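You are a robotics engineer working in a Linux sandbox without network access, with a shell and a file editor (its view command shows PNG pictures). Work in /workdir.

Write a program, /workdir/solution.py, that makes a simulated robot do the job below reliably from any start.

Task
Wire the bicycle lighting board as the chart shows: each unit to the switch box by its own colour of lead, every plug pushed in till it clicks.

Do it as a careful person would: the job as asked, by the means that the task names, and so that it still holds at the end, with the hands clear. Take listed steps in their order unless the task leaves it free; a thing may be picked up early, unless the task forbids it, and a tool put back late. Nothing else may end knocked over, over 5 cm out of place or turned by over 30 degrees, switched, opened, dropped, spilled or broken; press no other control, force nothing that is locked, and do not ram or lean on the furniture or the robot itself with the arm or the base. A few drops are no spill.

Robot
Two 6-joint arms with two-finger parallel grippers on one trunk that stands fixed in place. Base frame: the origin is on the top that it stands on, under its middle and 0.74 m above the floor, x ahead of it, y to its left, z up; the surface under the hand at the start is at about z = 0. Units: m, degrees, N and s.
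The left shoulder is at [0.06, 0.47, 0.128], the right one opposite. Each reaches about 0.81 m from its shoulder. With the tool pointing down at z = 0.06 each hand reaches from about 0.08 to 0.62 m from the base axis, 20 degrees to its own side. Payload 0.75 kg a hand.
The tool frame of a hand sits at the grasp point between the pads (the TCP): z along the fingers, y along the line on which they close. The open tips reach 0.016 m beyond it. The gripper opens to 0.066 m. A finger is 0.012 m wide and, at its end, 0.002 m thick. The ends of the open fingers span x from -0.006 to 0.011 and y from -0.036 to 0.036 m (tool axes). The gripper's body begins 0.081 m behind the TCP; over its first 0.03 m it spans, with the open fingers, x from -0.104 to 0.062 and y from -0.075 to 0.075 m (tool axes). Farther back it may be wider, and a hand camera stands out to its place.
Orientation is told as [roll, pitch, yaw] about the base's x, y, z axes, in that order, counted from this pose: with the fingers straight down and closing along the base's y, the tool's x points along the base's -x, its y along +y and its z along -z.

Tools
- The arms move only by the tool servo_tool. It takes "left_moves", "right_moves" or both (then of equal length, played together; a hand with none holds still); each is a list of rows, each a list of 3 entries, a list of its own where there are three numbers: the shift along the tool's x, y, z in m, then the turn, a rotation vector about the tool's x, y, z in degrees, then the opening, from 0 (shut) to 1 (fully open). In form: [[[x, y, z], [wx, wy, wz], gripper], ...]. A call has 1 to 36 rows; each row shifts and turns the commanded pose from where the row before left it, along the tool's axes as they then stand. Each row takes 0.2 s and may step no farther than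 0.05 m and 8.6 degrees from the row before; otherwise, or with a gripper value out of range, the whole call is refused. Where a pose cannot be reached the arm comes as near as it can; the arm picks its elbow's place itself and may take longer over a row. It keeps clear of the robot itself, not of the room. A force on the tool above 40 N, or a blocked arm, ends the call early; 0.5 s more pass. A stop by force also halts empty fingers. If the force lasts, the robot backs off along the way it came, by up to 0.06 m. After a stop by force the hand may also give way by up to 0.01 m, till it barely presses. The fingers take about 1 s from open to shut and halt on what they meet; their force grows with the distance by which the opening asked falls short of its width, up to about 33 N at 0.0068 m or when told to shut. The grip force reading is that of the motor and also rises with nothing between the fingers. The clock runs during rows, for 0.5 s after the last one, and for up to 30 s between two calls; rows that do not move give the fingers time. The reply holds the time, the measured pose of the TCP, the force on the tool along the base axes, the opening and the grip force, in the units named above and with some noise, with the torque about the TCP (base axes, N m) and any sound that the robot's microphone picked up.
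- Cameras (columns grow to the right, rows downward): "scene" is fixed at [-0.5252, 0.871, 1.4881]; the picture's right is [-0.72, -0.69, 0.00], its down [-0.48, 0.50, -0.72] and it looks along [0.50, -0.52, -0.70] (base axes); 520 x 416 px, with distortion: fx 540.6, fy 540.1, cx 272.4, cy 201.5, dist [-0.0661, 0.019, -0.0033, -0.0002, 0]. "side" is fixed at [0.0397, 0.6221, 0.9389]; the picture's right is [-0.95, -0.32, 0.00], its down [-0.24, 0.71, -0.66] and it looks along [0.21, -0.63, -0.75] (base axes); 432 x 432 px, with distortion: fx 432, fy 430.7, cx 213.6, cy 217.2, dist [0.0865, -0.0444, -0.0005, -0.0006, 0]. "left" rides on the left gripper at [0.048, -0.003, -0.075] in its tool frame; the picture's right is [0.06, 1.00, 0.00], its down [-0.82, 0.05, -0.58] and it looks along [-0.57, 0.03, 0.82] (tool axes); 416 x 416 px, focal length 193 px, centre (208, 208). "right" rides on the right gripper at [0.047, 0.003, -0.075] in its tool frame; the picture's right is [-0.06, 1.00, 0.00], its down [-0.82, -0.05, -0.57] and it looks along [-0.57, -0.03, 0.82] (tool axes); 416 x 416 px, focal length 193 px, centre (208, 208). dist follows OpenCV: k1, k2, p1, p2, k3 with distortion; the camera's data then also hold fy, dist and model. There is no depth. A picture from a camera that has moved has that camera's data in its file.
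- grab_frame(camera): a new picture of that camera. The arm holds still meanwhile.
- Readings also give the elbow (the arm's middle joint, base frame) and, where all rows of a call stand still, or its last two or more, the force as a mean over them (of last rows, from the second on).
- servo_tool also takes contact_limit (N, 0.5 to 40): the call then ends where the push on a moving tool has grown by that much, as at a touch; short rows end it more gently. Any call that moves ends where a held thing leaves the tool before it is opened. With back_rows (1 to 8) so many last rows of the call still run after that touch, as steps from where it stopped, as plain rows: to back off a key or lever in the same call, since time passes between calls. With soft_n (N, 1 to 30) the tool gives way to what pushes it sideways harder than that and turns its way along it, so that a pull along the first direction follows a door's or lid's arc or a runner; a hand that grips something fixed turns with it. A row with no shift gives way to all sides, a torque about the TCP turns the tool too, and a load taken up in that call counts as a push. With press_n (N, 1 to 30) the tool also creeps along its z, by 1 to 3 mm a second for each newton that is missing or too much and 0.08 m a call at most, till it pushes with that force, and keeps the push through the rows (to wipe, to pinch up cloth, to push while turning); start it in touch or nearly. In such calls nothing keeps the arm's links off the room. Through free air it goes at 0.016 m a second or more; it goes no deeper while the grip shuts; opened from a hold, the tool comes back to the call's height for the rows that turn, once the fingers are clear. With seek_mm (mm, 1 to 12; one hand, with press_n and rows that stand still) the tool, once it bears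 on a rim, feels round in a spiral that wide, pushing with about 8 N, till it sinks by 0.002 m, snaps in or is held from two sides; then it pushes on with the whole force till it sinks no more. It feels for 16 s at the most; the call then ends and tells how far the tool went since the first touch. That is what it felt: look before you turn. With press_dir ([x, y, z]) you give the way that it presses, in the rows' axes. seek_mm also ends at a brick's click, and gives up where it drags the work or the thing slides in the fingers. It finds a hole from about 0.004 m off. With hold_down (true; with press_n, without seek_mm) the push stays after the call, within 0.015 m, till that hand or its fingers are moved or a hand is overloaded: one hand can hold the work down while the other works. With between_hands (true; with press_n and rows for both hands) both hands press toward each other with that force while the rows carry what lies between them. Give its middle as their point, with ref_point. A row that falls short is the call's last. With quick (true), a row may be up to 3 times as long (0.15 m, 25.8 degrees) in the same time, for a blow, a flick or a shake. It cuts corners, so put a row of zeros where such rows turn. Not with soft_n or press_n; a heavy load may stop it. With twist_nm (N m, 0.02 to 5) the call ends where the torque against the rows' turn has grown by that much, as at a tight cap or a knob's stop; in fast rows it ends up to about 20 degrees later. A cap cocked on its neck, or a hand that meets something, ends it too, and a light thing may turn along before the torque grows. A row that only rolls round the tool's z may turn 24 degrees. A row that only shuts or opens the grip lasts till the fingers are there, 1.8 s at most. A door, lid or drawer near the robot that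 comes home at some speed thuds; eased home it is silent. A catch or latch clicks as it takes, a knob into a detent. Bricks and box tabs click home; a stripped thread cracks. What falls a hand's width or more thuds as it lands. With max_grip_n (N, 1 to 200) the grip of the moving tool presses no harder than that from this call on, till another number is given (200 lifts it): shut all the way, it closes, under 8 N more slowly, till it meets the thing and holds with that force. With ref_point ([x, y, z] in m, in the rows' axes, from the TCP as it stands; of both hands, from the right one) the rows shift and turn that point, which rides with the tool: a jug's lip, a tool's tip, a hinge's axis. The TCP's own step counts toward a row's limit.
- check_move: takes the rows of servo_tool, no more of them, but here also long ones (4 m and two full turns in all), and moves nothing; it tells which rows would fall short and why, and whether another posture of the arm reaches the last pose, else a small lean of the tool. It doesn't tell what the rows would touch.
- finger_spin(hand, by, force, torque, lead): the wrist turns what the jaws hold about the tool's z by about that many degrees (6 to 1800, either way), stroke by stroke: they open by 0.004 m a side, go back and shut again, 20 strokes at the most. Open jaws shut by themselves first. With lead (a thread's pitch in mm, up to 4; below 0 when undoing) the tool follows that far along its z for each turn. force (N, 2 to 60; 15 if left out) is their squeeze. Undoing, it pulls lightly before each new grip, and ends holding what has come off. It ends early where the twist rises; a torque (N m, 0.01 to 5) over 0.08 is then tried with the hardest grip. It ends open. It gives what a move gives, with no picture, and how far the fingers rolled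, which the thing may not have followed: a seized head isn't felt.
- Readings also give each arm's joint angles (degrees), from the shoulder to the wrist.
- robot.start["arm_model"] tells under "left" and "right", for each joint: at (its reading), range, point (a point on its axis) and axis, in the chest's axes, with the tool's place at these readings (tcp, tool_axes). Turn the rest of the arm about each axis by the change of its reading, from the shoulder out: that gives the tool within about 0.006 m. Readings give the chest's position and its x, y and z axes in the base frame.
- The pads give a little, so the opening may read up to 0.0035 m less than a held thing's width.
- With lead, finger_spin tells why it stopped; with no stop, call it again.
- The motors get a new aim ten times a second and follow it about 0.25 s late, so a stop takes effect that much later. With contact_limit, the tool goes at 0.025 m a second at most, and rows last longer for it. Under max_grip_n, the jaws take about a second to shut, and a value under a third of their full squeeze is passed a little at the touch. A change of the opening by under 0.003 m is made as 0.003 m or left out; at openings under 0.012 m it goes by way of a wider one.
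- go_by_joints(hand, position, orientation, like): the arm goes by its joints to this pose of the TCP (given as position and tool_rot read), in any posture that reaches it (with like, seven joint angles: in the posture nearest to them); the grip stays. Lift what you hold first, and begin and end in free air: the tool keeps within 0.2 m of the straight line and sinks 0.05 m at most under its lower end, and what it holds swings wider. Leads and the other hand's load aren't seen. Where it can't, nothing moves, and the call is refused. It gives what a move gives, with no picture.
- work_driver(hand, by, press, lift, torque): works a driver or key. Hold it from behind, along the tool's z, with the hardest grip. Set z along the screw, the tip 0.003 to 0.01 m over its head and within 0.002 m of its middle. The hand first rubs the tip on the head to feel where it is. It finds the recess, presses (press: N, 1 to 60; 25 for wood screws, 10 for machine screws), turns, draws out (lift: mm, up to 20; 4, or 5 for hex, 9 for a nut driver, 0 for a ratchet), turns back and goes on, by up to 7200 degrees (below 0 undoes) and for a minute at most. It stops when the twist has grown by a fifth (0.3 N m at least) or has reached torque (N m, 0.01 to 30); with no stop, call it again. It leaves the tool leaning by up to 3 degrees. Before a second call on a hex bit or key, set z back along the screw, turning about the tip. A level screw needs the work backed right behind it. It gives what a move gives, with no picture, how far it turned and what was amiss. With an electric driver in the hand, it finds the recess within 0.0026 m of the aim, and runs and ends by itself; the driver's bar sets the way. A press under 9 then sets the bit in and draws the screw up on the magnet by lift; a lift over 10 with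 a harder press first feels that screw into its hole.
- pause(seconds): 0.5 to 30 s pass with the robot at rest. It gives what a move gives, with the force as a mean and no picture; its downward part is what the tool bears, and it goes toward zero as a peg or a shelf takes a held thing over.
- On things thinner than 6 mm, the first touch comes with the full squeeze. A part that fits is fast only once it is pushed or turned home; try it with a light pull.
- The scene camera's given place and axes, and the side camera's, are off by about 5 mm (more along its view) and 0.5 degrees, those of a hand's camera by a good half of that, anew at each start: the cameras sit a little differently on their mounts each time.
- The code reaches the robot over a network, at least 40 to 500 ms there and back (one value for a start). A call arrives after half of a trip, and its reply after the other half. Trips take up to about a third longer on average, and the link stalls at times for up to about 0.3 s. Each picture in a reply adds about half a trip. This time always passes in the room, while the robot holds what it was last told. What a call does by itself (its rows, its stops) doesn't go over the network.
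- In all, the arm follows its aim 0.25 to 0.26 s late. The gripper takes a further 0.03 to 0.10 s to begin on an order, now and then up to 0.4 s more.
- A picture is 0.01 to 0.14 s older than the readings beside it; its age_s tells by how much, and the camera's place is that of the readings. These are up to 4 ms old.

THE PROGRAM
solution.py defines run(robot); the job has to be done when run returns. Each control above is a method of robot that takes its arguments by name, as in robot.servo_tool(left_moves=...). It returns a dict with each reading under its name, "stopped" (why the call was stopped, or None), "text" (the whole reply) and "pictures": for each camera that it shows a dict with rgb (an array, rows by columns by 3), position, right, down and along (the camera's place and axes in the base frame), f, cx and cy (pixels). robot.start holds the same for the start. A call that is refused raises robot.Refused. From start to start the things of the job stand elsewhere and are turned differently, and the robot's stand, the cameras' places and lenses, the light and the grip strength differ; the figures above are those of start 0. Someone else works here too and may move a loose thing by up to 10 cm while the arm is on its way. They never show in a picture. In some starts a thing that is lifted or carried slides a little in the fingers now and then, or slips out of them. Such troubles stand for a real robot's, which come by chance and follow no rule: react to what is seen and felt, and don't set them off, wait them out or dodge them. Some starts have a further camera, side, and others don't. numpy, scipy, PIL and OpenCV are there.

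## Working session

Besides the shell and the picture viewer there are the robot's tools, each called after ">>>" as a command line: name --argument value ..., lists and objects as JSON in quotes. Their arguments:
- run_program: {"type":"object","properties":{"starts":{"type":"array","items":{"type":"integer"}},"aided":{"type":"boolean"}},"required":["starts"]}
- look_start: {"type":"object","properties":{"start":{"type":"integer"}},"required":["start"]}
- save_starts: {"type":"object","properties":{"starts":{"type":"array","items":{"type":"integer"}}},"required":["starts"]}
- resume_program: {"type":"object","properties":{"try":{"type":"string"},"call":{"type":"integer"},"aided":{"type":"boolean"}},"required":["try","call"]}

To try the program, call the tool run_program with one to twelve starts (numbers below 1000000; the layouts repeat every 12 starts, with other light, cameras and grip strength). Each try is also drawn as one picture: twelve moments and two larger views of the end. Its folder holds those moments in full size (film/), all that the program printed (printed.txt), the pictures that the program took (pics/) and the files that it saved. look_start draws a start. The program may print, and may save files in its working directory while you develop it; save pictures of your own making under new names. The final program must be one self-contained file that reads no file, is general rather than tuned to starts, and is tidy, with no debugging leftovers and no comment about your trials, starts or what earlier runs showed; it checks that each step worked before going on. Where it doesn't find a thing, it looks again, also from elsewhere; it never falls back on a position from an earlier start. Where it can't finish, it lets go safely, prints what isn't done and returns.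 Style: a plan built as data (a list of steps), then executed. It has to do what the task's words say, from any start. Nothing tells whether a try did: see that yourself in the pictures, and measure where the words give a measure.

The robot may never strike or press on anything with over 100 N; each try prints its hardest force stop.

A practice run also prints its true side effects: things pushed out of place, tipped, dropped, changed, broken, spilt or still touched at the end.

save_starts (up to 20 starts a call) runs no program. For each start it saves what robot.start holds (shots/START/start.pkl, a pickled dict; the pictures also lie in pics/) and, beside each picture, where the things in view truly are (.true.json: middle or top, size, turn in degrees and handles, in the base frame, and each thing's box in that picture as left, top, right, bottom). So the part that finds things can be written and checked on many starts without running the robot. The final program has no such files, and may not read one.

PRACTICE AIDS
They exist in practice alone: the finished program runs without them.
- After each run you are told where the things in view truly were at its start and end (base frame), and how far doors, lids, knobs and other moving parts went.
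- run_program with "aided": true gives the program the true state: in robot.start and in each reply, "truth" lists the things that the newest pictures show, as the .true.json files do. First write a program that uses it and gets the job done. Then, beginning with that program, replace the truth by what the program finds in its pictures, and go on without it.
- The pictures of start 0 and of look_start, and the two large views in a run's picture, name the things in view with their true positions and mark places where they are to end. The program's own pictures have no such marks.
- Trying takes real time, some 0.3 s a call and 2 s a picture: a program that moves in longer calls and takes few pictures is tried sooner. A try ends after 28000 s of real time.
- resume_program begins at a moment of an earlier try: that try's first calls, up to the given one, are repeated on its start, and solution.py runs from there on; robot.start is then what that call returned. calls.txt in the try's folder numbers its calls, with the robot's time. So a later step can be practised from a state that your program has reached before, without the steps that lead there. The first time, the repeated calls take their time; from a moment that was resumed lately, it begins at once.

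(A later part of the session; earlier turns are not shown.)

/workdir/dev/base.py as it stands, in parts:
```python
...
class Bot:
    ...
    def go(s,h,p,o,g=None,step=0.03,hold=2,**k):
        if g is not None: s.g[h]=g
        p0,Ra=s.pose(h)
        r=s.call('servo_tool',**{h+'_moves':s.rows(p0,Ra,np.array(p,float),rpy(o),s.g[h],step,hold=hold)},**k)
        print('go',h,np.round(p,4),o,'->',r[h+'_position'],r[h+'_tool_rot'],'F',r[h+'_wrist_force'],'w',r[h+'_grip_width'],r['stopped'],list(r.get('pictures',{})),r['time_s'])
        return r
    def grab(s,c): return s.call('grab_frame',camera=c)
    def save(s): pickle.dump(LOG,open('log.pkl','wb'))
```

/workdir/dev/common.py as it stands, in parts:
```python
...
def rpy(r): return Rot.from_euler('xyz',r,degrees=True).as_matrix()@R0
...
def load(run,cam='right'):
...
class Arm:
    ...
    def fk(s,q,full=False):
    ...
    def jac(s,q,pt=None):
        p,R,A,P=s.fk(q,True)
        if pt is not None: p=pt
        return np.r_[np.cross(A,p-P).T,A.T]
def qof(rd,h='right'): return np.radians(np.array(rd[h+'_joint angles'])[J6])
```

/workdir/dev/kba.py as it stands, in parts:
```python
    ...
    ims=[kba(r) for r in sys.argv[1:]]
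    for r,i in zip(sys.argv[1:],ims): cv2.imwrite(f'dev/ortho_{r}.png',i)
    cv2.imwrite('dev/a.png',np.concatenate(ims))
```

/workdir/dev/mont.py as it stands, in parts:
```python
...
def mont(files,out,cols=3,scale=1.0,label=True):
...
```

View /workdir/dev/a.png

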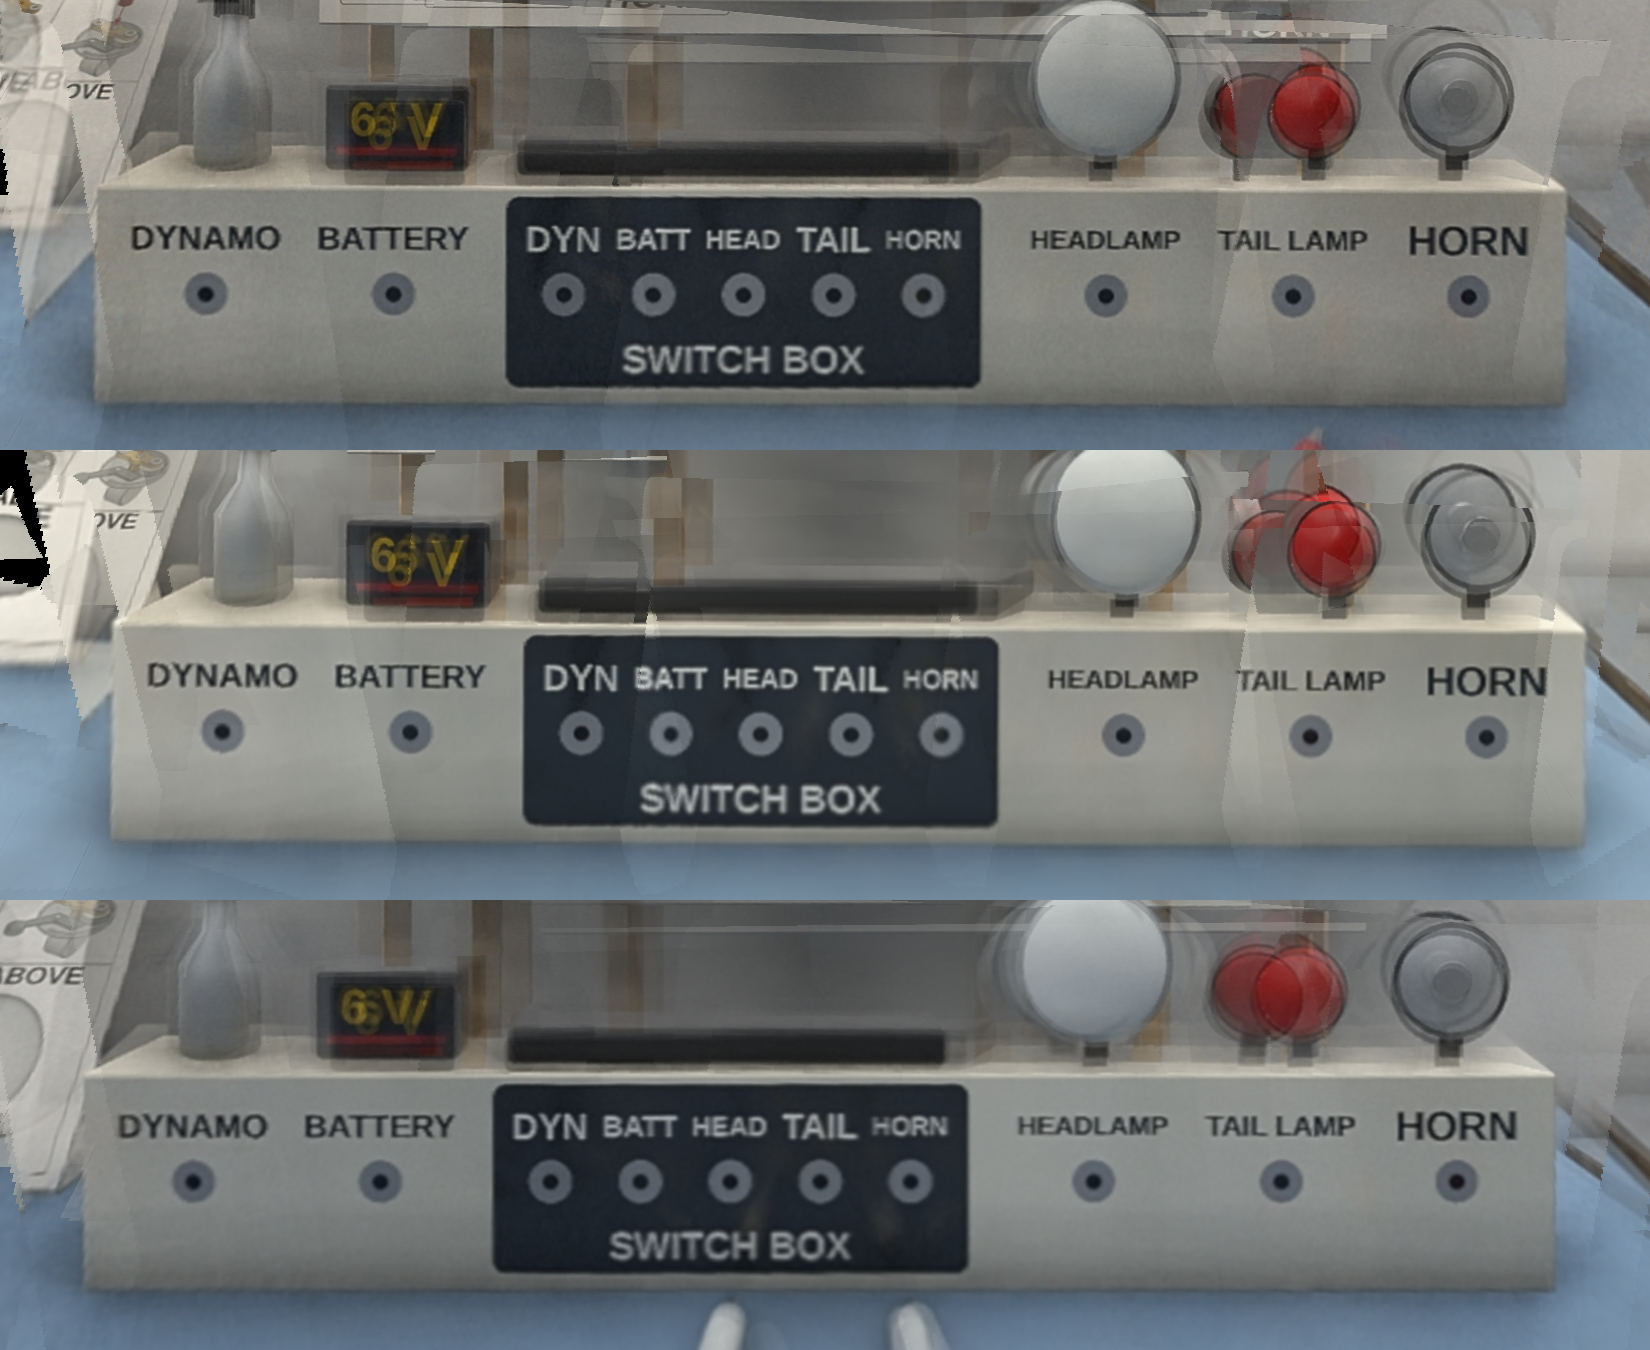

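```bash
cd /workdir; cat > dev/fric.py <<'E'
import sys; sys.path.insert(0,'dev')
from common import *
def ik(arm,p,R,q):
    q=q.copy()
    for i in range(20):
        p0,Ra=arm.fk(q); e=np.r_[p-p0,Rot.from_matrix(R@Ra.T).as_rotvec()]
        q+=np.linalg.solve(arm.jac(q),e)
        if abs(e).max()<1e-7: break
    return q
if __name__=='__main__':
  for run in sys.argv[1:]:
    L=pickle.load(open(f'runs/{run}/log.pkl','rb')); st=L[0][1]; arm=Arm(st,'right')
    p=np.array(st['right_position']);R=rpy(st['right_tool_rot']); ql=qof(st)
    for e in L[1:]:
        if e[0]=='servo_tool' and 'right_moves' in e[1]:
            for s,w,g in e[1]['right_moves']:
                p=p+R@s; R=R@Rot.from_rotvec(np.radians(w)).as_matrix()
            q=qof(e[2]); qm=ik(arm,np.array(e[2]['right_position']),rpy(e[2]['right_tool_rot']),q); qc=ik(arm,p,R,q)
            J=arm.jac(q); tau=J.T@np.r_[e[2]['right_wrist_force'],e[2]['right_ft_torque']]
            print(np.degrees(qc-qm).round(2),' moved',np.degrees(qm-ql).round(1),' dp',((p-e[2]['right_position'])*1000).round(1),'tau',tau.round(2)); ql=qm
E
python3 dev/fric.py 004_start1
```

```text
[-0.44 -0.46  0.44 -0.17 -0.29 -0.49]  moved [-11.7  -6.1  33.2  -7.9 -46.1 -14.3]  dp [-0.7 -2.8 -0.3] tau [ 0.42 -0.37 -2.14  0.18 -0.99  0.04]
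[ 0.08  0.03  0.5  -0.43 -0.17  0.2 ]  moved [  8.6  12.3  10.  -21.4 -13.5  47.8]  dp [-1.5 -1.2 -2.3] tau [-0.1  -0.65 -0.9  -0.14  0.02  0.04]
[-0.36 -0.14  0.26  0.24  0.25 -0.59]  moved [-23.6 -34.2  19.4  47.1  -7.6 -83.9]  dp [-1.4 -0.6 -1.6] tau [ 0.14 -0.63 -2.18  0.36 -1.14 -0.04]
[ 0.05  0.04 -0.57 -0.77 -0.04  0.66]  moved [  5.9  39.1 -15.3 -12.5 -10.9  20.8]  dp [ 3.8 -0.7  2.8] tau [-0.18  0.53  2.36 -0.1   1.29  0.02]
[ 0.41 -0.3  -0.72 -0.15  0.34  0.6 ]  moved [ 28.7  -8.7 -19.3 -12.   27.4  36.6]  dp [0.2 2.3 5.9] tau [-0.38  0.66  1.97 -0.02  0.73  0.01]
[ 0.06  0.3   0.11 -0.26 -0.1   0.26]  moved [  6.8   9.3   9.  -20.  -14.   12.9]  dp [ 0.  -0.2 -2. ] tau [ 0.19 -1.02 -1.61 -0.13 -0.35  0.05]
[-0.19 -0.69  0.41  0.22  0.03 -0.48]  moved [ 20.5 -14.1  13.2 -13.5   5.9  25.2]  dp [-0.9 -2.6  0.2] tau [ 0.77 -0.2  -2.06 -0.31 -1.36 -0.01]
[ 0.03  0.28 -0.36 -0.36  0.01  0.54]  moved [-26.4  22.7 -13.7  19.5 -11.8 -30.9]  dp [2.1 0.8 0.4] tau [ 0.09  0.32  2.17  0.23  0.92 -0.05]
[-0.25  0.34 -0.77  0.36  0.08 -0.37]  moved [ 17.3  -1.  -25.6   6.9  24.8   1.3]  dp [2.3 2.1 2. ] tau [-0.42  0.68  2.52  0.05  1.23 -0.04]
[-0.01  0.46 -0.11  0.2  -0.08 -0.11]  moved [  2.5  10.6   5.  -13.5  -7.8  34.5]  dp [-0.1  0.8 -2.9] tau [-0.05 -0.92 -0.82 -0.21 -0.1  -0.01]
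[ 0.14  0.08 -0.21  0.15  0.19  0.28]  moved [16.8 -0.2  1.4 -7.9 18.4 27.8]  dp [-0.9  0.9  0.3] tau [-0.45 -0.3   0.9   0.17  0.6  -0.02]
[-0.06  0.2  -0.37  0.37 -0.33 -0.11]  moved [-24.1   2.4   3.8  17.7 -33.2 -52.5]  dp [1.4 2.7 0.6] tau [-0.17  0.62  1.86  0.05  1.09 -0.05]
[-0.34  0.05 -0.59  0.1  -0.01 -0.07]  moved [ 15.4  10.4 -41.1  -0.8  37.5   8.4]  dp [3.  0.5 2.9] tau [-0.57  1.14  3.24  0.33  1.99 -0.03]
[-0.3  -1.14  0.03  0.67 -0.52 -0.7 ]  moved [ -5.8  -2.5  24.1   4.4 -36.  -16.2]  dp [ 1.4  1.  10. ] tau [ 0.43  0.4  -2.42 -0.11 -1.55 -0.02]
[ 0.18 -0.88 -0.34  0.46  0.35 -0.26]  moved [ 17.5  -4.9   5.1 -25.   12.   41.5]  dp [-1.9  0.9  7.9] tau [ 0.8   0.66 -2.1  -0.22 -1.81  0.02]
[ 0.15  0.07 -0.3   0.14  0.05  0.25]  moved [-16.6  14.7 -16.7  19.6   2.5 -26.1]  dp [-0.8  2.1  1. ] tau [-0.01  0.79  2.81  0.36  1.54  0.01]
[-0.13 -0.14 -0.45  0.38 -0.17  0.01]  moved [  6.7   4.5 -30.9   5.5  21.8  -9.3]  dp [0.6 1.4 3.9] tau [-0.45  1.09  3.31  0.14  2.57 -0.02]
[-0.01 -0.35  0.16 -0.03 -0.48  0.33]  moved [  1.5   9.5   1.2 -10.5  -2.1  19.4]  dp [0.5 1.1 2.7] tau [-0.96  0.27  1.95  0.09  1.92  0.02]
[-0.12 -1.51 -0.19  0.17  0.02  0.07]  moved [ 11.1 -12.7  24.3 -12.5 -14.2  18.7]  dp [ 0.7  0.4 14.4] tau [ 1.55 -0.1  -2.78 -0.18 -2.05  0.02]
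[ 0.21  0.16 -0.9   0.54  0.29 -0.26]  moved [-16.1  10.7 -16.1  19.5   1.5 -37.7]  dp [-2.   4.1  3.1] tau [-0.63  1.21  3.45  0.14  2.4  -0.02]
[-0.22 -1.51  0.3   0.37 -0.37  0.23]  moved [ -0.9  -8.3  24.   -9.7 -11.   23.3]  dp [ 1.1  0.8 11.4] tau [ 0.72  0.33 -2.45 -0.12 -1.77  0.02]
[-0.01 -1.34  0.09  0.44  0.08  0.12]  moved [ 6.3 -9.9  4.1  0.2  6.6  4.7]  dp [-1.1 -0.   9.9] tau [ 0.87  0.22 -2.37 -0.23 -1.93 -0.05]
[-0.18 -0.95  0.14  0.41 -0.07 -0.82]  moved [-15.5  -8.3  23.4  -3.  -19.7  -6. ]  dp [ 0.4 -0.2  5.7] tau [ 0.96  0.13 -2.54 -0.01 -1.5   0.09]
[ 0.11 -0.99  0.29  0.36  0.06  0.09]  moved [  8.  -10.2   2.8   1.5   9.9   2.1]  dp [-2.  -0.6  4.4] tau [ 0.26  0.48 -1.75 -0.31 -1.45 -0.06]
[-0.36 -0.48  0.28  0.27 -0.24 -0.42]  moved [-22.9  -3.7  16.   -0.8 -20.  -15.5]  dp [ 0.1 -1.7  1.4] tau [ 0.35  0.46 -1.05 -0.09 -0.78 -0.05]
[ 0.1  -0.41  0.2   0.06  0.14  0.08]  moved [  8.5 -14.4   3.5   3.1  13.    2. ]  dp [-1.3 -0.7  0.8] tau [ 0.44  0.21 -1.81 -0.2  -1.37 -0.05]
[-0.23  0.3   0.37 -0.5  -0.34  0.32]  moved [-33.9   4.8   6.6  12.9 -20.9 -39.4]  dp [-1.3 -2.  -3. ] tau [ 0.29 -0.84 -1.08 -0.01 -0.23 -0.03]
[ 0.32 -0.41  0.19 -0.58  0.47  0.63]  moved [  4.2 -18.8   4.5   1.7  15.3   0.8]  dp [-1.9 -0.8  0.2] tau [ 0.18 -0.41 -2.1  -0.11 -1.28 -0.03]
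[ 0.09  0.08 -0.22 -0.14 -0.27  0.22]  moved [ 42.9  29.  -26.4 -16.9  11.9  51.7]  dp [0.7 2.2 0.9] tau [-0.48  0.31  2.17  0.3   1.03  0.01]
[ 0.09  0.06 -0.15 -0.16 -0.31  0.25]  moved [ 0.   0.  -0.1  0.   0.  -0. ]  dp [0.6 2.  0.7] tau [-0.05  0.48  2.12  0.44  0.87 -0.  ]
[ 0.08  0.05 -0.08 -0.18 -0.35  0.27]  moved [ 0.   0.  -0.1  0.   0.  -0. ]  dp [0.5 1.8 0.5] tau [-0.75  0.57  1.96  0.14  0.87  0.  ]
[ 0.09  0.03 -0.05 -0.19 -0.37  0.3 ]  moved [-0.  0. -0.  0.  0. -0.]  dp [0.4 1.7 0.4] tau [-0.6   0.41  1.96  0.21  0.92  0.02]
[ 0.06  0.02 -0.05 -0.18 -0.36  0.26]  moved [ 0.  0.  0. -0. -0.  0.]  dp [0.5 1.6 0.5] tau [-0.4   0.12  1.27  0.15  0.61  0.01]
[ 0.03  0.06 -0.11 -0.07 -0.24  0.15]  moved [ 0.  -0.   0.1 -0.1 -0.1  0.1]  dp [0.5 1.4 0.4] tau [-0.71  0.11  1.58  0.11  0.87  0.03]
[ 0.03  0.05 -0.07 -0.08 -0.26  0.17]  moved [-0.  0. -0.  0.  0. -0.]  dp [0.4 1.3 0.3] tau [-0.41  0.42  1.42  0.17  0.6   0.02]
[-0.13  0.12 -0.16 -0.06 -0.32 -0.  ]  moved [ 0.  0. -0.  0.  0.  0.]  dp [1.4 1.2 0.3] tau [-0.23  0.14  1.61  0.33  0.88  0.07]
[-0.24  0.13 -0.21  0.   -0.42 -0.15]  moved [-0.1  0.1 -0.  -0.   0.1 -0. ]  dp [2.  1.4 0.5] tau [-0.    0.22  1.76  0.37  0.94  0.  ]
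[-0.31  0.21 -0.27  0.01 -0.51 -0.3 ]  moved [-0.1  0.  -0.   0.   0.  -0. ]  dp [2.5 1.7 0.3] tau [-0.49  0.12  1.48  0.16  0.96  0.03]
[-0.23  0.15 -0.36 -0.01 -0.52 -0.18]  moved [-0.2  0.2 -0.   0.  -0.  -0.3]  dp [2.5 2.5 1.2] tau [-0.06  0.21  1.79  0.36  1.06  0.02]
[-0.15  0.13 -0.39 -0.03 -0.35 -0.11]  moved [-0.2  0.1 -0.1  0.  -0.2 -0.2]  dp [2.1 2.4 1.4] tau [-0.13  0.4   1.83  0.36  1.03  0.03]
[-0.22  0.22 -0.48 -0.   -0.44 -0.1 ]  moved [-0.1 -0.  -0.  -0.   0.  -0.2]  dp [2.7 2.8 1.3] tau [-0.54  0.33  2.05  0.2   1.2  -0.  ]
[-0.05  0.08 -0.27 -0.05 -0.43  0.12]  moved [-0.   0.1 -0.1  0.   0.  -0.1]  dp [1.4 2.5 1.1] tau [-0.21  0.32  1.88  0.28  0.95  0.01]
[ 0.07  0.04 -0.22  0.04 -0.31  0.08]  moved [ 0.  -0.   0.1 -0.1 -0.1  0.2]  dp [0.4 2.4 1. ] tau [-0.51  0.05  1.34  0.12  0.92  0.03]
[ 0.22 -0.07 -0.09  0.01 -0.26  0.24]  moved [ 0.  0. -0.  0.  0.  0.]  dp [-0.6  2.3  1. ] tau [-0.15 -0.38 -0.21 -0.06  0.13  0.02]
[ 0.14 -0.2   0.07 -0.01 -0.26  0.09]  moved [ 0.2  0.  -0.1 -0.   0.1  0.3]  dp [-0.6  1.2  1. ] tau [ 0.12 -0.42 -0.39  0.02 -0.06  0.03]
[ 0.17 -0.25  0.12 -0.05 -0.16  0.15]  moved [ 0.1 -0.   0.   0.  -0.1  0.1]  dp [-0.9  0.7  1. ] tau [-0.1  -0.14 -0.28 -0.04 -0.14  0.02]
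[ 0.17 -0.36  0.27 -0.17 -0.27  0.33]  moved [ 0.2  0.  -0.   0.1  0.2 -0. ]  dp [-0.9  0.3  1.1] tau [-0.14  0.08 -0.64 -0.11 -0.57  0.04]
[ 0.16 -0.16  0.03 -0.15 -0.24  0.3 ]  moved [ 0.1 -0.1  0.1 -0.   0.   0.1]  dp [-0.3  1.3  1.1] tau [-0.36 -0.    0.17 -0.05 -0.02  0.03]
[ 0.25 -0.02 -0.13 -0.15 -0.18  0.36]  moved [ 0.  0. -0.  0.  0.  0.]  dp [-0.3  2.2  1.1] tau [-0.06  0.65  1.12  0.21  0.22 -0.02]
[ 0.23  0.14 -0.3  -0.15 -0.18  0.34]  moved [ 0.1 -0.  -0.  -0.   0.1  0.1]  dp [0.2 2.9 1. ] tau [-0.46  0.39  1.98  0.23  0.93  0.  ]
[ 0.16  0.24 -0.4  -0.13 -0.25  0.17]  moved [ 0.2  0.1 -0.1 -0.   0.1  0.2]  dp [0.8 3.3 0.8] tau [-0.53  0.39  1.85  0.21  0.93  0.01]
[ 0.22  0.21 -0.52 -0.06 -0.15  0.23]  moved [ 0.   0.2 -0.1 -0.1 -0.   0. ]  dp [0.6 3.9 1.5] tau [-0.21  0.42  1.95  0.31  0.81 -0.02]
[ 0.29  0.31 -0.6  -0.08 -0.14  0.31]  moved [ 0.   0.  -0.1  0.   0.1 -0. ]  dp [0.5 4.5 1.3] tau [-0.88  0.16  1.92  0.11  1.06  0.03]
[ 0.21  0.15 -0.4  -0.11 -0.11  0.27]  moved [-0.   0.  -0.   0.  -0.1 -0. ]  dp [0.4 3.1 1.3] tau [-0.7   0.35  1.66  0.11  0.81  0.02]
[ 0.13 -0.02 -0.18 -0.13 -0.19  0.23]  moved [-0.  0. -0.  0.  0. -0.]  dp [0.3 2.  1.2] tau [-0.62  0.41  1.15  0.03  0.51  0.05]
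[ 0.03 -0.18  0.02 -0.13 -0.26  0.15]  moved [ 0.  0. -0.  0.  0.  0.]  dp [0.3 0.9 1.3] tau [ 0.05  0.03  0.03  0.08 -0.01  0.04]
[ 0.05 -0.32  0.23 -0.14 -0.36  0.11]  moved [-0.1 -0.  -0.   0.   0.  -0. ]  dp [-0.2  0.3  1.1] tau [ 0.21 -0.07 -0.66  0.08 -0.23  0.08]
[-0.01 -0.46  0.15 -0.04 -0.25 -0.  ]  moved [-0.  -0.   0.3 -0.1 -0.2  0. ]  dp [0.  0.2 2.2] tau [ 1.04 -0.64 -2.32  0.04 -1.07  0.06]
[-0.11 -0.59  0.3  -0.03 -0.31 -0.08]  moved [ 0. -0.  0. -0. -0.  0.]  dp [ 0.1 -0.7  2.2] tau [ 0.41 -0.38 -1.74 -0.08 -0.76  0.08]
[-0.1  -0.68  0.17  0.05 -0.11 -0.21]  moved [-0. -0.  0. -0. -0.  0.]  dp [ 0.1 -0.6  3.3] tau [ 0.55 -0.11 -1.62  0.01 -0.87  0.06]
[-0.07 -0.77  0.04  0.14  0.08 -0.14]  moved [-0.  -0.   0.  -0.  -0.  -0.2]  dp [ 0.  -0.4  4.4] tau [ 0.45  0.34 -0.98  0.   -0.93  0.04]
[-0.04 -0.83 -0.05  0.11  0.04 -0.06]  moved [-0.  -0.  -0.   0.1  0.2 -0.2]  dp [0.2 0.3 5.2] tau [ 0.51  0.62 -1.04 -0.06 -1.14 -0.02]
[ 0.01 -0.92 -0.19  0.12  0.1  -0.01]  moved [-0.1 -0.   0.   0.1  0.1 -0.2]  dp [0.3 1.2 6.5] tau [ 0.32  1.05  0.12  0.12 -0.62  0.01]
[-0.08 -0.96 -0.27  0.22  0.03 -0.29]  moved [ 0.1 -0.1 -0.  -0.   0.2  0.2]  dp [0.8 1.5 7.1] tau [ 0.11  1.43  0.62  0.13 -0.46 -0.06]
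[-0.02 -0.97 -0.35  0.14  0.04 -0.12]  moved [-0.1 -0.1 -0.   0.2  0.2 -0.3]  dp [0.9 2.  7.6] tau [ 0.39  1.54  0.96  0.29 -0.35 -0.04]
[-0.04 -0.76 -0.3   0.14 -0.07 -0.05]  moved [ 0.  -0.1  0.1 -0.1 -0.1  0. ]  dp [0.9 2.  6.1] tau [ 0.6   0.54 -0.41  0.13 -0.56 -0.03]
[-0.04 -0.68 -0.16  0.06 -0.27  0.1 ]  moved [-0.  0. -0.  0.  0. -0.]  dp [0.8 1.9 5. ] tau [ 0.27  0.63 -0.22  0.1  -0.28  0.02]
[-0.05 -0.6  -0.   -0.05 -0.42  0.14]  moved [ 0.   0.  -0.   0.  -0.   0.1]  dp [0.8 1.4 3.9] tau [ 0.36  0.28 -0.67  0.09 -0.4   0.03]
[-0.05 -0.52  0.13 -0.07 -0.39  0.23]  moved [-0.   0.  -0.  -0.1 -0.2  0. ]  dp [0.4 0.6 2.7] tau [ 0.47  0.09 -0.67  0.14 -0.34  0.06]
[-0.04 -0.4   0.22 -0.14 -0.56  0.36]  moved [-0. -0.  0. -0. -0. -0.]  dp [0.4 0.7 1.7] tau [ 0.12 -0.16 -0.74 -0.05 -0.22  0.01]
[-0.   -0.3   0.35 -0.18 -0.52  0.32]  moved [-0.  -0.  -0.  -0.  -0.2  0.2]  dp [-0.1  0.   0.4] tau [ 0.19 -0.55 -1.04 -0.04 -0.24  0.03]
[ 0.17 -0.7  -0.53 -0.06  0.37  0.39]  moved [-42.2 -25.3  -7.8  25.4  32.7 -58.3]  dp [-1.2  0.2  5.9] tau [ 0.04  0.72  1.03  0.07 -0.1   0.02]
```

```bash
cd /workdir; python3 - <<'E'
import cv2,numpy as np
for r in ('004_start1','004_start2','004_start7'):
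    im=cv2.imread(f'dev/ortho_{r}.png').astype(float); g=im.mean(2)
    u0={'1':743,'2':760,'7':730}[r[-1]]; v0={'1':295,'2':284,'7':282}[r[-1]]
    out=[]
    for y in (215,140,72,36,0,-36,-72,-145,-220,-290):
        u=int(u0-y*2.5); p=g[v0-13:v0+14,u-13:u+14]; w=np.clip(np.median(p)-8-p,0,None); Y,X=np.mgrid[-13:14,-13:14]; w*=(X**2+Y**2<170)
        out.append((u+(w*X).sum()/w.sum(),v0+(w*Y).sum()/w.sum()))
    out=np.array(out); c=out[4]; print(np.round((c[0]-out[:,0])/2.5,1),np.round((c[1]-out[:,1])/2.5,1))
    u,v=int(c[0]),int(c[1])
    def edge(p,o):
        d=np.abs(np.diff(p)); k=d.argmax(); s=slice(max(k-3,0),k+4); return o+((np.arange(len(d))+.5)[s]*d[s]).sum()/d[s].sum()
    print(' panel top',(c[1]-edge(g[v-105:v-85,u-200:u+200].mean(1),v-105))/2.5,'bottom',(c[1]-edge(g[v+84:v+100,u-200:u+200].mean(1),v+84))/2.5,'left',(c[0]-edge(g[v-60:v+60,u-250:u-225].mean(0),u-250))/2.5,'right',(c[0]-edge(g[v-60:v+60,u+225:u+250].mean(0),u+225))/2.5,
      'foot',(c[1]-edge((im[...,0]-im[...,2])[v+98:v+120,u-200:u+200].mean(1),v+98))/2.5)
    Y,X=np.mgrid[:g.shape[0],:g.shape[1]]
    for k in (1,4):
        rr=np.hypot(X-out[k,0],Y-out[k,1])/2.5; print([int(g[(rr>=a)&(rr<a+0.5)].mean()) for a in np.arange(0.5,11,0.5)])
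E
```

```text
[ 215.1  140.    71.8   36.2    0.   -36.1  -72.1 -145.  -219.9 -290.1] [ 0.4  0.4  0.2  0.1  0.  -0.1 -0.2 -0.4 -0.5 -0.7]
 panel top 39.29259913029968 bottom -36.927196303872236 left 95.05130147656806 right -94.97423467449667 foot -43.8500857663787
[26, 25, 23, 25, 40, 68, 87, 93, 92, 91, 90, 90, 88, 87, 89, 99, 115, 127, 130, 129, 128]
[28, 26, 24, 28, 46, 75, 95, 101, 101, 100, 100, 100, 101, 103, 101, 88, 65, 46, 37, 36, 38]
[ 215.3  140.1   71.7   35.9    0.   -36.2  -72.4 -145.2 -220.  -290.4] [ 1.1  0.8  0.4  0.1  0.  -0.2 -0.3 -0.5 -1.  -1.2]
 panel top 39.2930760839947 bottom -36.8482489751648 left 94.96684342783733 right -95.00182671899579 foot -43.78423504294915
[31, 31, 30, 35, 51, 76, 95, 101, 101, 101, 100, 100, 99, 99, 102, 113, 128, 140, 144, 144, 143]
[31, 30, 30, 38, 58, 86, 105, 112, 113, 113, 113, 113, 114, 115, 112, 99, 77, 56, 45, 43, 43]
[ 214.8  140.    71.9   35.9    0.   -36.1  -72.2 -145.4 -220.4 -290.6] [-0.1 -0.1  0.  -0.   0.   0.   0.   0.   0.   0. ]
 panel top 39.052769866324546 bottom -36.601625471676655 left 94.9829443941514 right -95.14895420560761 foot -43.602769708172424
[22, 21, 23, 31, 46, 66, 81, 89, 91, 91, 90, 89, 88, 89, 93, 103, 115, 125, 129, 130, 129]
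[23, 21, 24, 33, 49, 70, 87, 95, 97, 97, 97, 97, 98, 97, 92, 80, 63, 48, 40, 36, 36]
```

```bash
cd /workdir; cat dev/base.py > solution.py; cat >> solution.py <<'E'
def run(robot):
    b=Bot(robot)
    try:
        b.go('right',[0.28,-0.05,0.16],[0,0,0],g=0.4)
        b.go('left',[0.28,0.25,0.25],[0,0,-45])
        b.go('left',[0.28,0.2,0.2],[-55,0,0])
        b.go('left',[0.28,0.2,0.2],[0,-55,-90])
        b.grab('left')
        b.go('left',[0.28,0.08,0.14],[0,-55,-90])
        b.grab('left')
        b.go('left',[0.28,0.2,0.2],[0,-55,-90])
        b.go('right',[0.28,-0.05,0.16],[0,0,90],g=0.4)
        b.grab('left')
        b.go('left',[0.28,0.1,0.14],[0,-55,-90])
        b.grab('left')
        b.go('right',[0.28,-0.05,0.16],[0,0,90],g=0.18)
        b.grab('left')
    finally:
        b.save()
E
```

```text
(no output)
```

>>> run_program --starts '[1]'

```text
start 1: the program ran to its end; ended at 26 s after 14 calls; force stops 0; side effects: none; picture: runs/005_start1/film.png
truly, at the start (base frame, m): blue lead middle [0.189, -0.001, 0.003]; blue plug middle [0.282, 0.046, 0.006], turned 99.0 degrees; blue plug middle [0.291, -0.018, 0.006], turned 99.0 degrees; black lead middle [0.186, -0.102, 0.003]; black plug middle [0.282, -0.061, 0.006], turned 99.0 degrees; black plug middle [0.287, -0.124, 0.006], turned 94.0 degrees; white lead middle [0.18, -0.195, 0.003]; white plug middle [0.273, -0.164, 0.006], turned 90.0 degrees; white plug middle [0.285, -0.226, 0.006], turned 87.0 degrees; yellow lead middle [0.233, -0.316, 0.003]; yellow plug middle [0.322, -0.261, 0.006], turned 104.0 degrees; yellow plug middle [0.337, -0.323, 0.006], turned 104.0 degrees; red lead middle [0.271, -0.404, 0.003]; red plug middle [0.374, -0.386, 0.006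], turned 82.0 degrees; red plug middle [0.365, -0.449, 0.006], turned 82.0 degrees; thumb lever middle [0.246, 0.386, 0.056], turned to -0.0 degrees (shut 0.0, open 24.0)
truly, at the end (base frame, m): blue lead middle [0.189, -0.001, 0.003]; blue plug middle [0.282, 0.046, 0.006], turned 99.0 degrees; blue plug middle [0.291, -0.018, 0.006], turned 99.0 degrees; black lead middle [0.186, -0.102, 0.003]; black plug middle [0.282, -0.061, 0.006], turned 99.0 degrees; black plug middle [0.287, -0.124, 0.006], turned 94.0 degrees; white lead middle [0.18, -0.195, 0.003]; white plug middle [0.273, -0.164, 0.006], turned 90.0 degrees; white plug middle [0.285, -0.226, 0.006], turned 87.0 degrees; yellow lead middle [0.233, -0.316, 0.003]; yellow plug middle [0.322, -0.261, 0.006], turned 104.0 degrees; yellow plug middle [0.337, -0.323, 0.006], turned 104.0 degrees; red lead middle [0.271, -0.404, 0.003]; red plug middle [0.374, -0.386, 0.006], turned 82.0 degrees; red plug middle [0.365, -0.449, 0.006], turned 82.0 degrees; scrap tray middle [0.328, 0.2, 0.013], turned -90.0 degrees
truly, parts that move: thumb lever turns from 0 (shut) to 24 (open) degrees: -0 at the start, -0 to -0 on the way, -0 at the end
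go right [ 0.28 -0.05  0.16] [0, 0, 0] -> [0.2791, -0.0512, 0.1589] [-0.8, 0.3, 0.0] F [-4.2, -8.0, -1.9] w 0.0261 None [] 3.6
go left [0.28 0.25 0.25] [0, 0, -45] -> [0.2786, 0.2535, 0.2479] [0.5, 0.6, -45.0] F [-4.0, 4.3, -3.1] w 0.066 None [] 6.3
go left [0.28 0.2  0.2 ] [-55, 0, 0] -> [0.2817, 0.1953, 0.1989] [-55.0, 0.0, -0.5] F [6.8, -2.7, 0.8] w 0.066 None [] 9.7
go left [0.28 0.2  0.2 ] [0, -55, -90] -> [0.2812, 0.2004, 0.2001] [-0.5, -55.1, -89.1] F [4.8, -2.0, -0.4] w 0.066 None [] 13.9
go left [0.28 0.08 0.14] [0, -55, -90] -> [0.2779, 0.0842, 0.1406] [0.5, -54.8, -90.5] F [-4.0, 5.1, 0.1] w 0.066 None [] 16.2
go left [0.28 0.2  0.2 ] [0, -55, -90] -> [0.2815, 0.196, 0.2001] [0.3, -55.2, -90.2] F [6.3, -5.0, -0.5] w 0.066 None [] 18.4
go right [ 0.28 -0.05  0.16] [0, 0, 90] -> [0.2798, -0.0508, 0.1552] [0.1, 0.8, 90.0] F [-2.6, -5.6, -4.1] w 0.0261 None [] 22.7
go left [0.28 0.1  0.14] [0, -55, -90] -> [0.2779, 0.103, 0.1404] [0.1, -54.9, -90.1] F [-4.2, 4.8, 0.6] w 0.066 None [] 24.8
go right [ 0.28 -0.05  0.16] [0, 0, 90] -> [0.28, -0.0498, 0.1559] [0.2, 0.3, 90.0] F [0.3, 2.8, -1.4] w 0.0119 None [] 26.2
```

```bash
cd /workdir; python3 - <<'E'
import cv2,glob
from dev.mont import mont
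fs=sorted(glob.glob('runs/005_start1/pics/*_left.png'))[1:]
mont([cv2.imread(f)[::-1,::-1] for f in fs],'dev/a.png',3,1.35)
E
```

```text
(no output)
```

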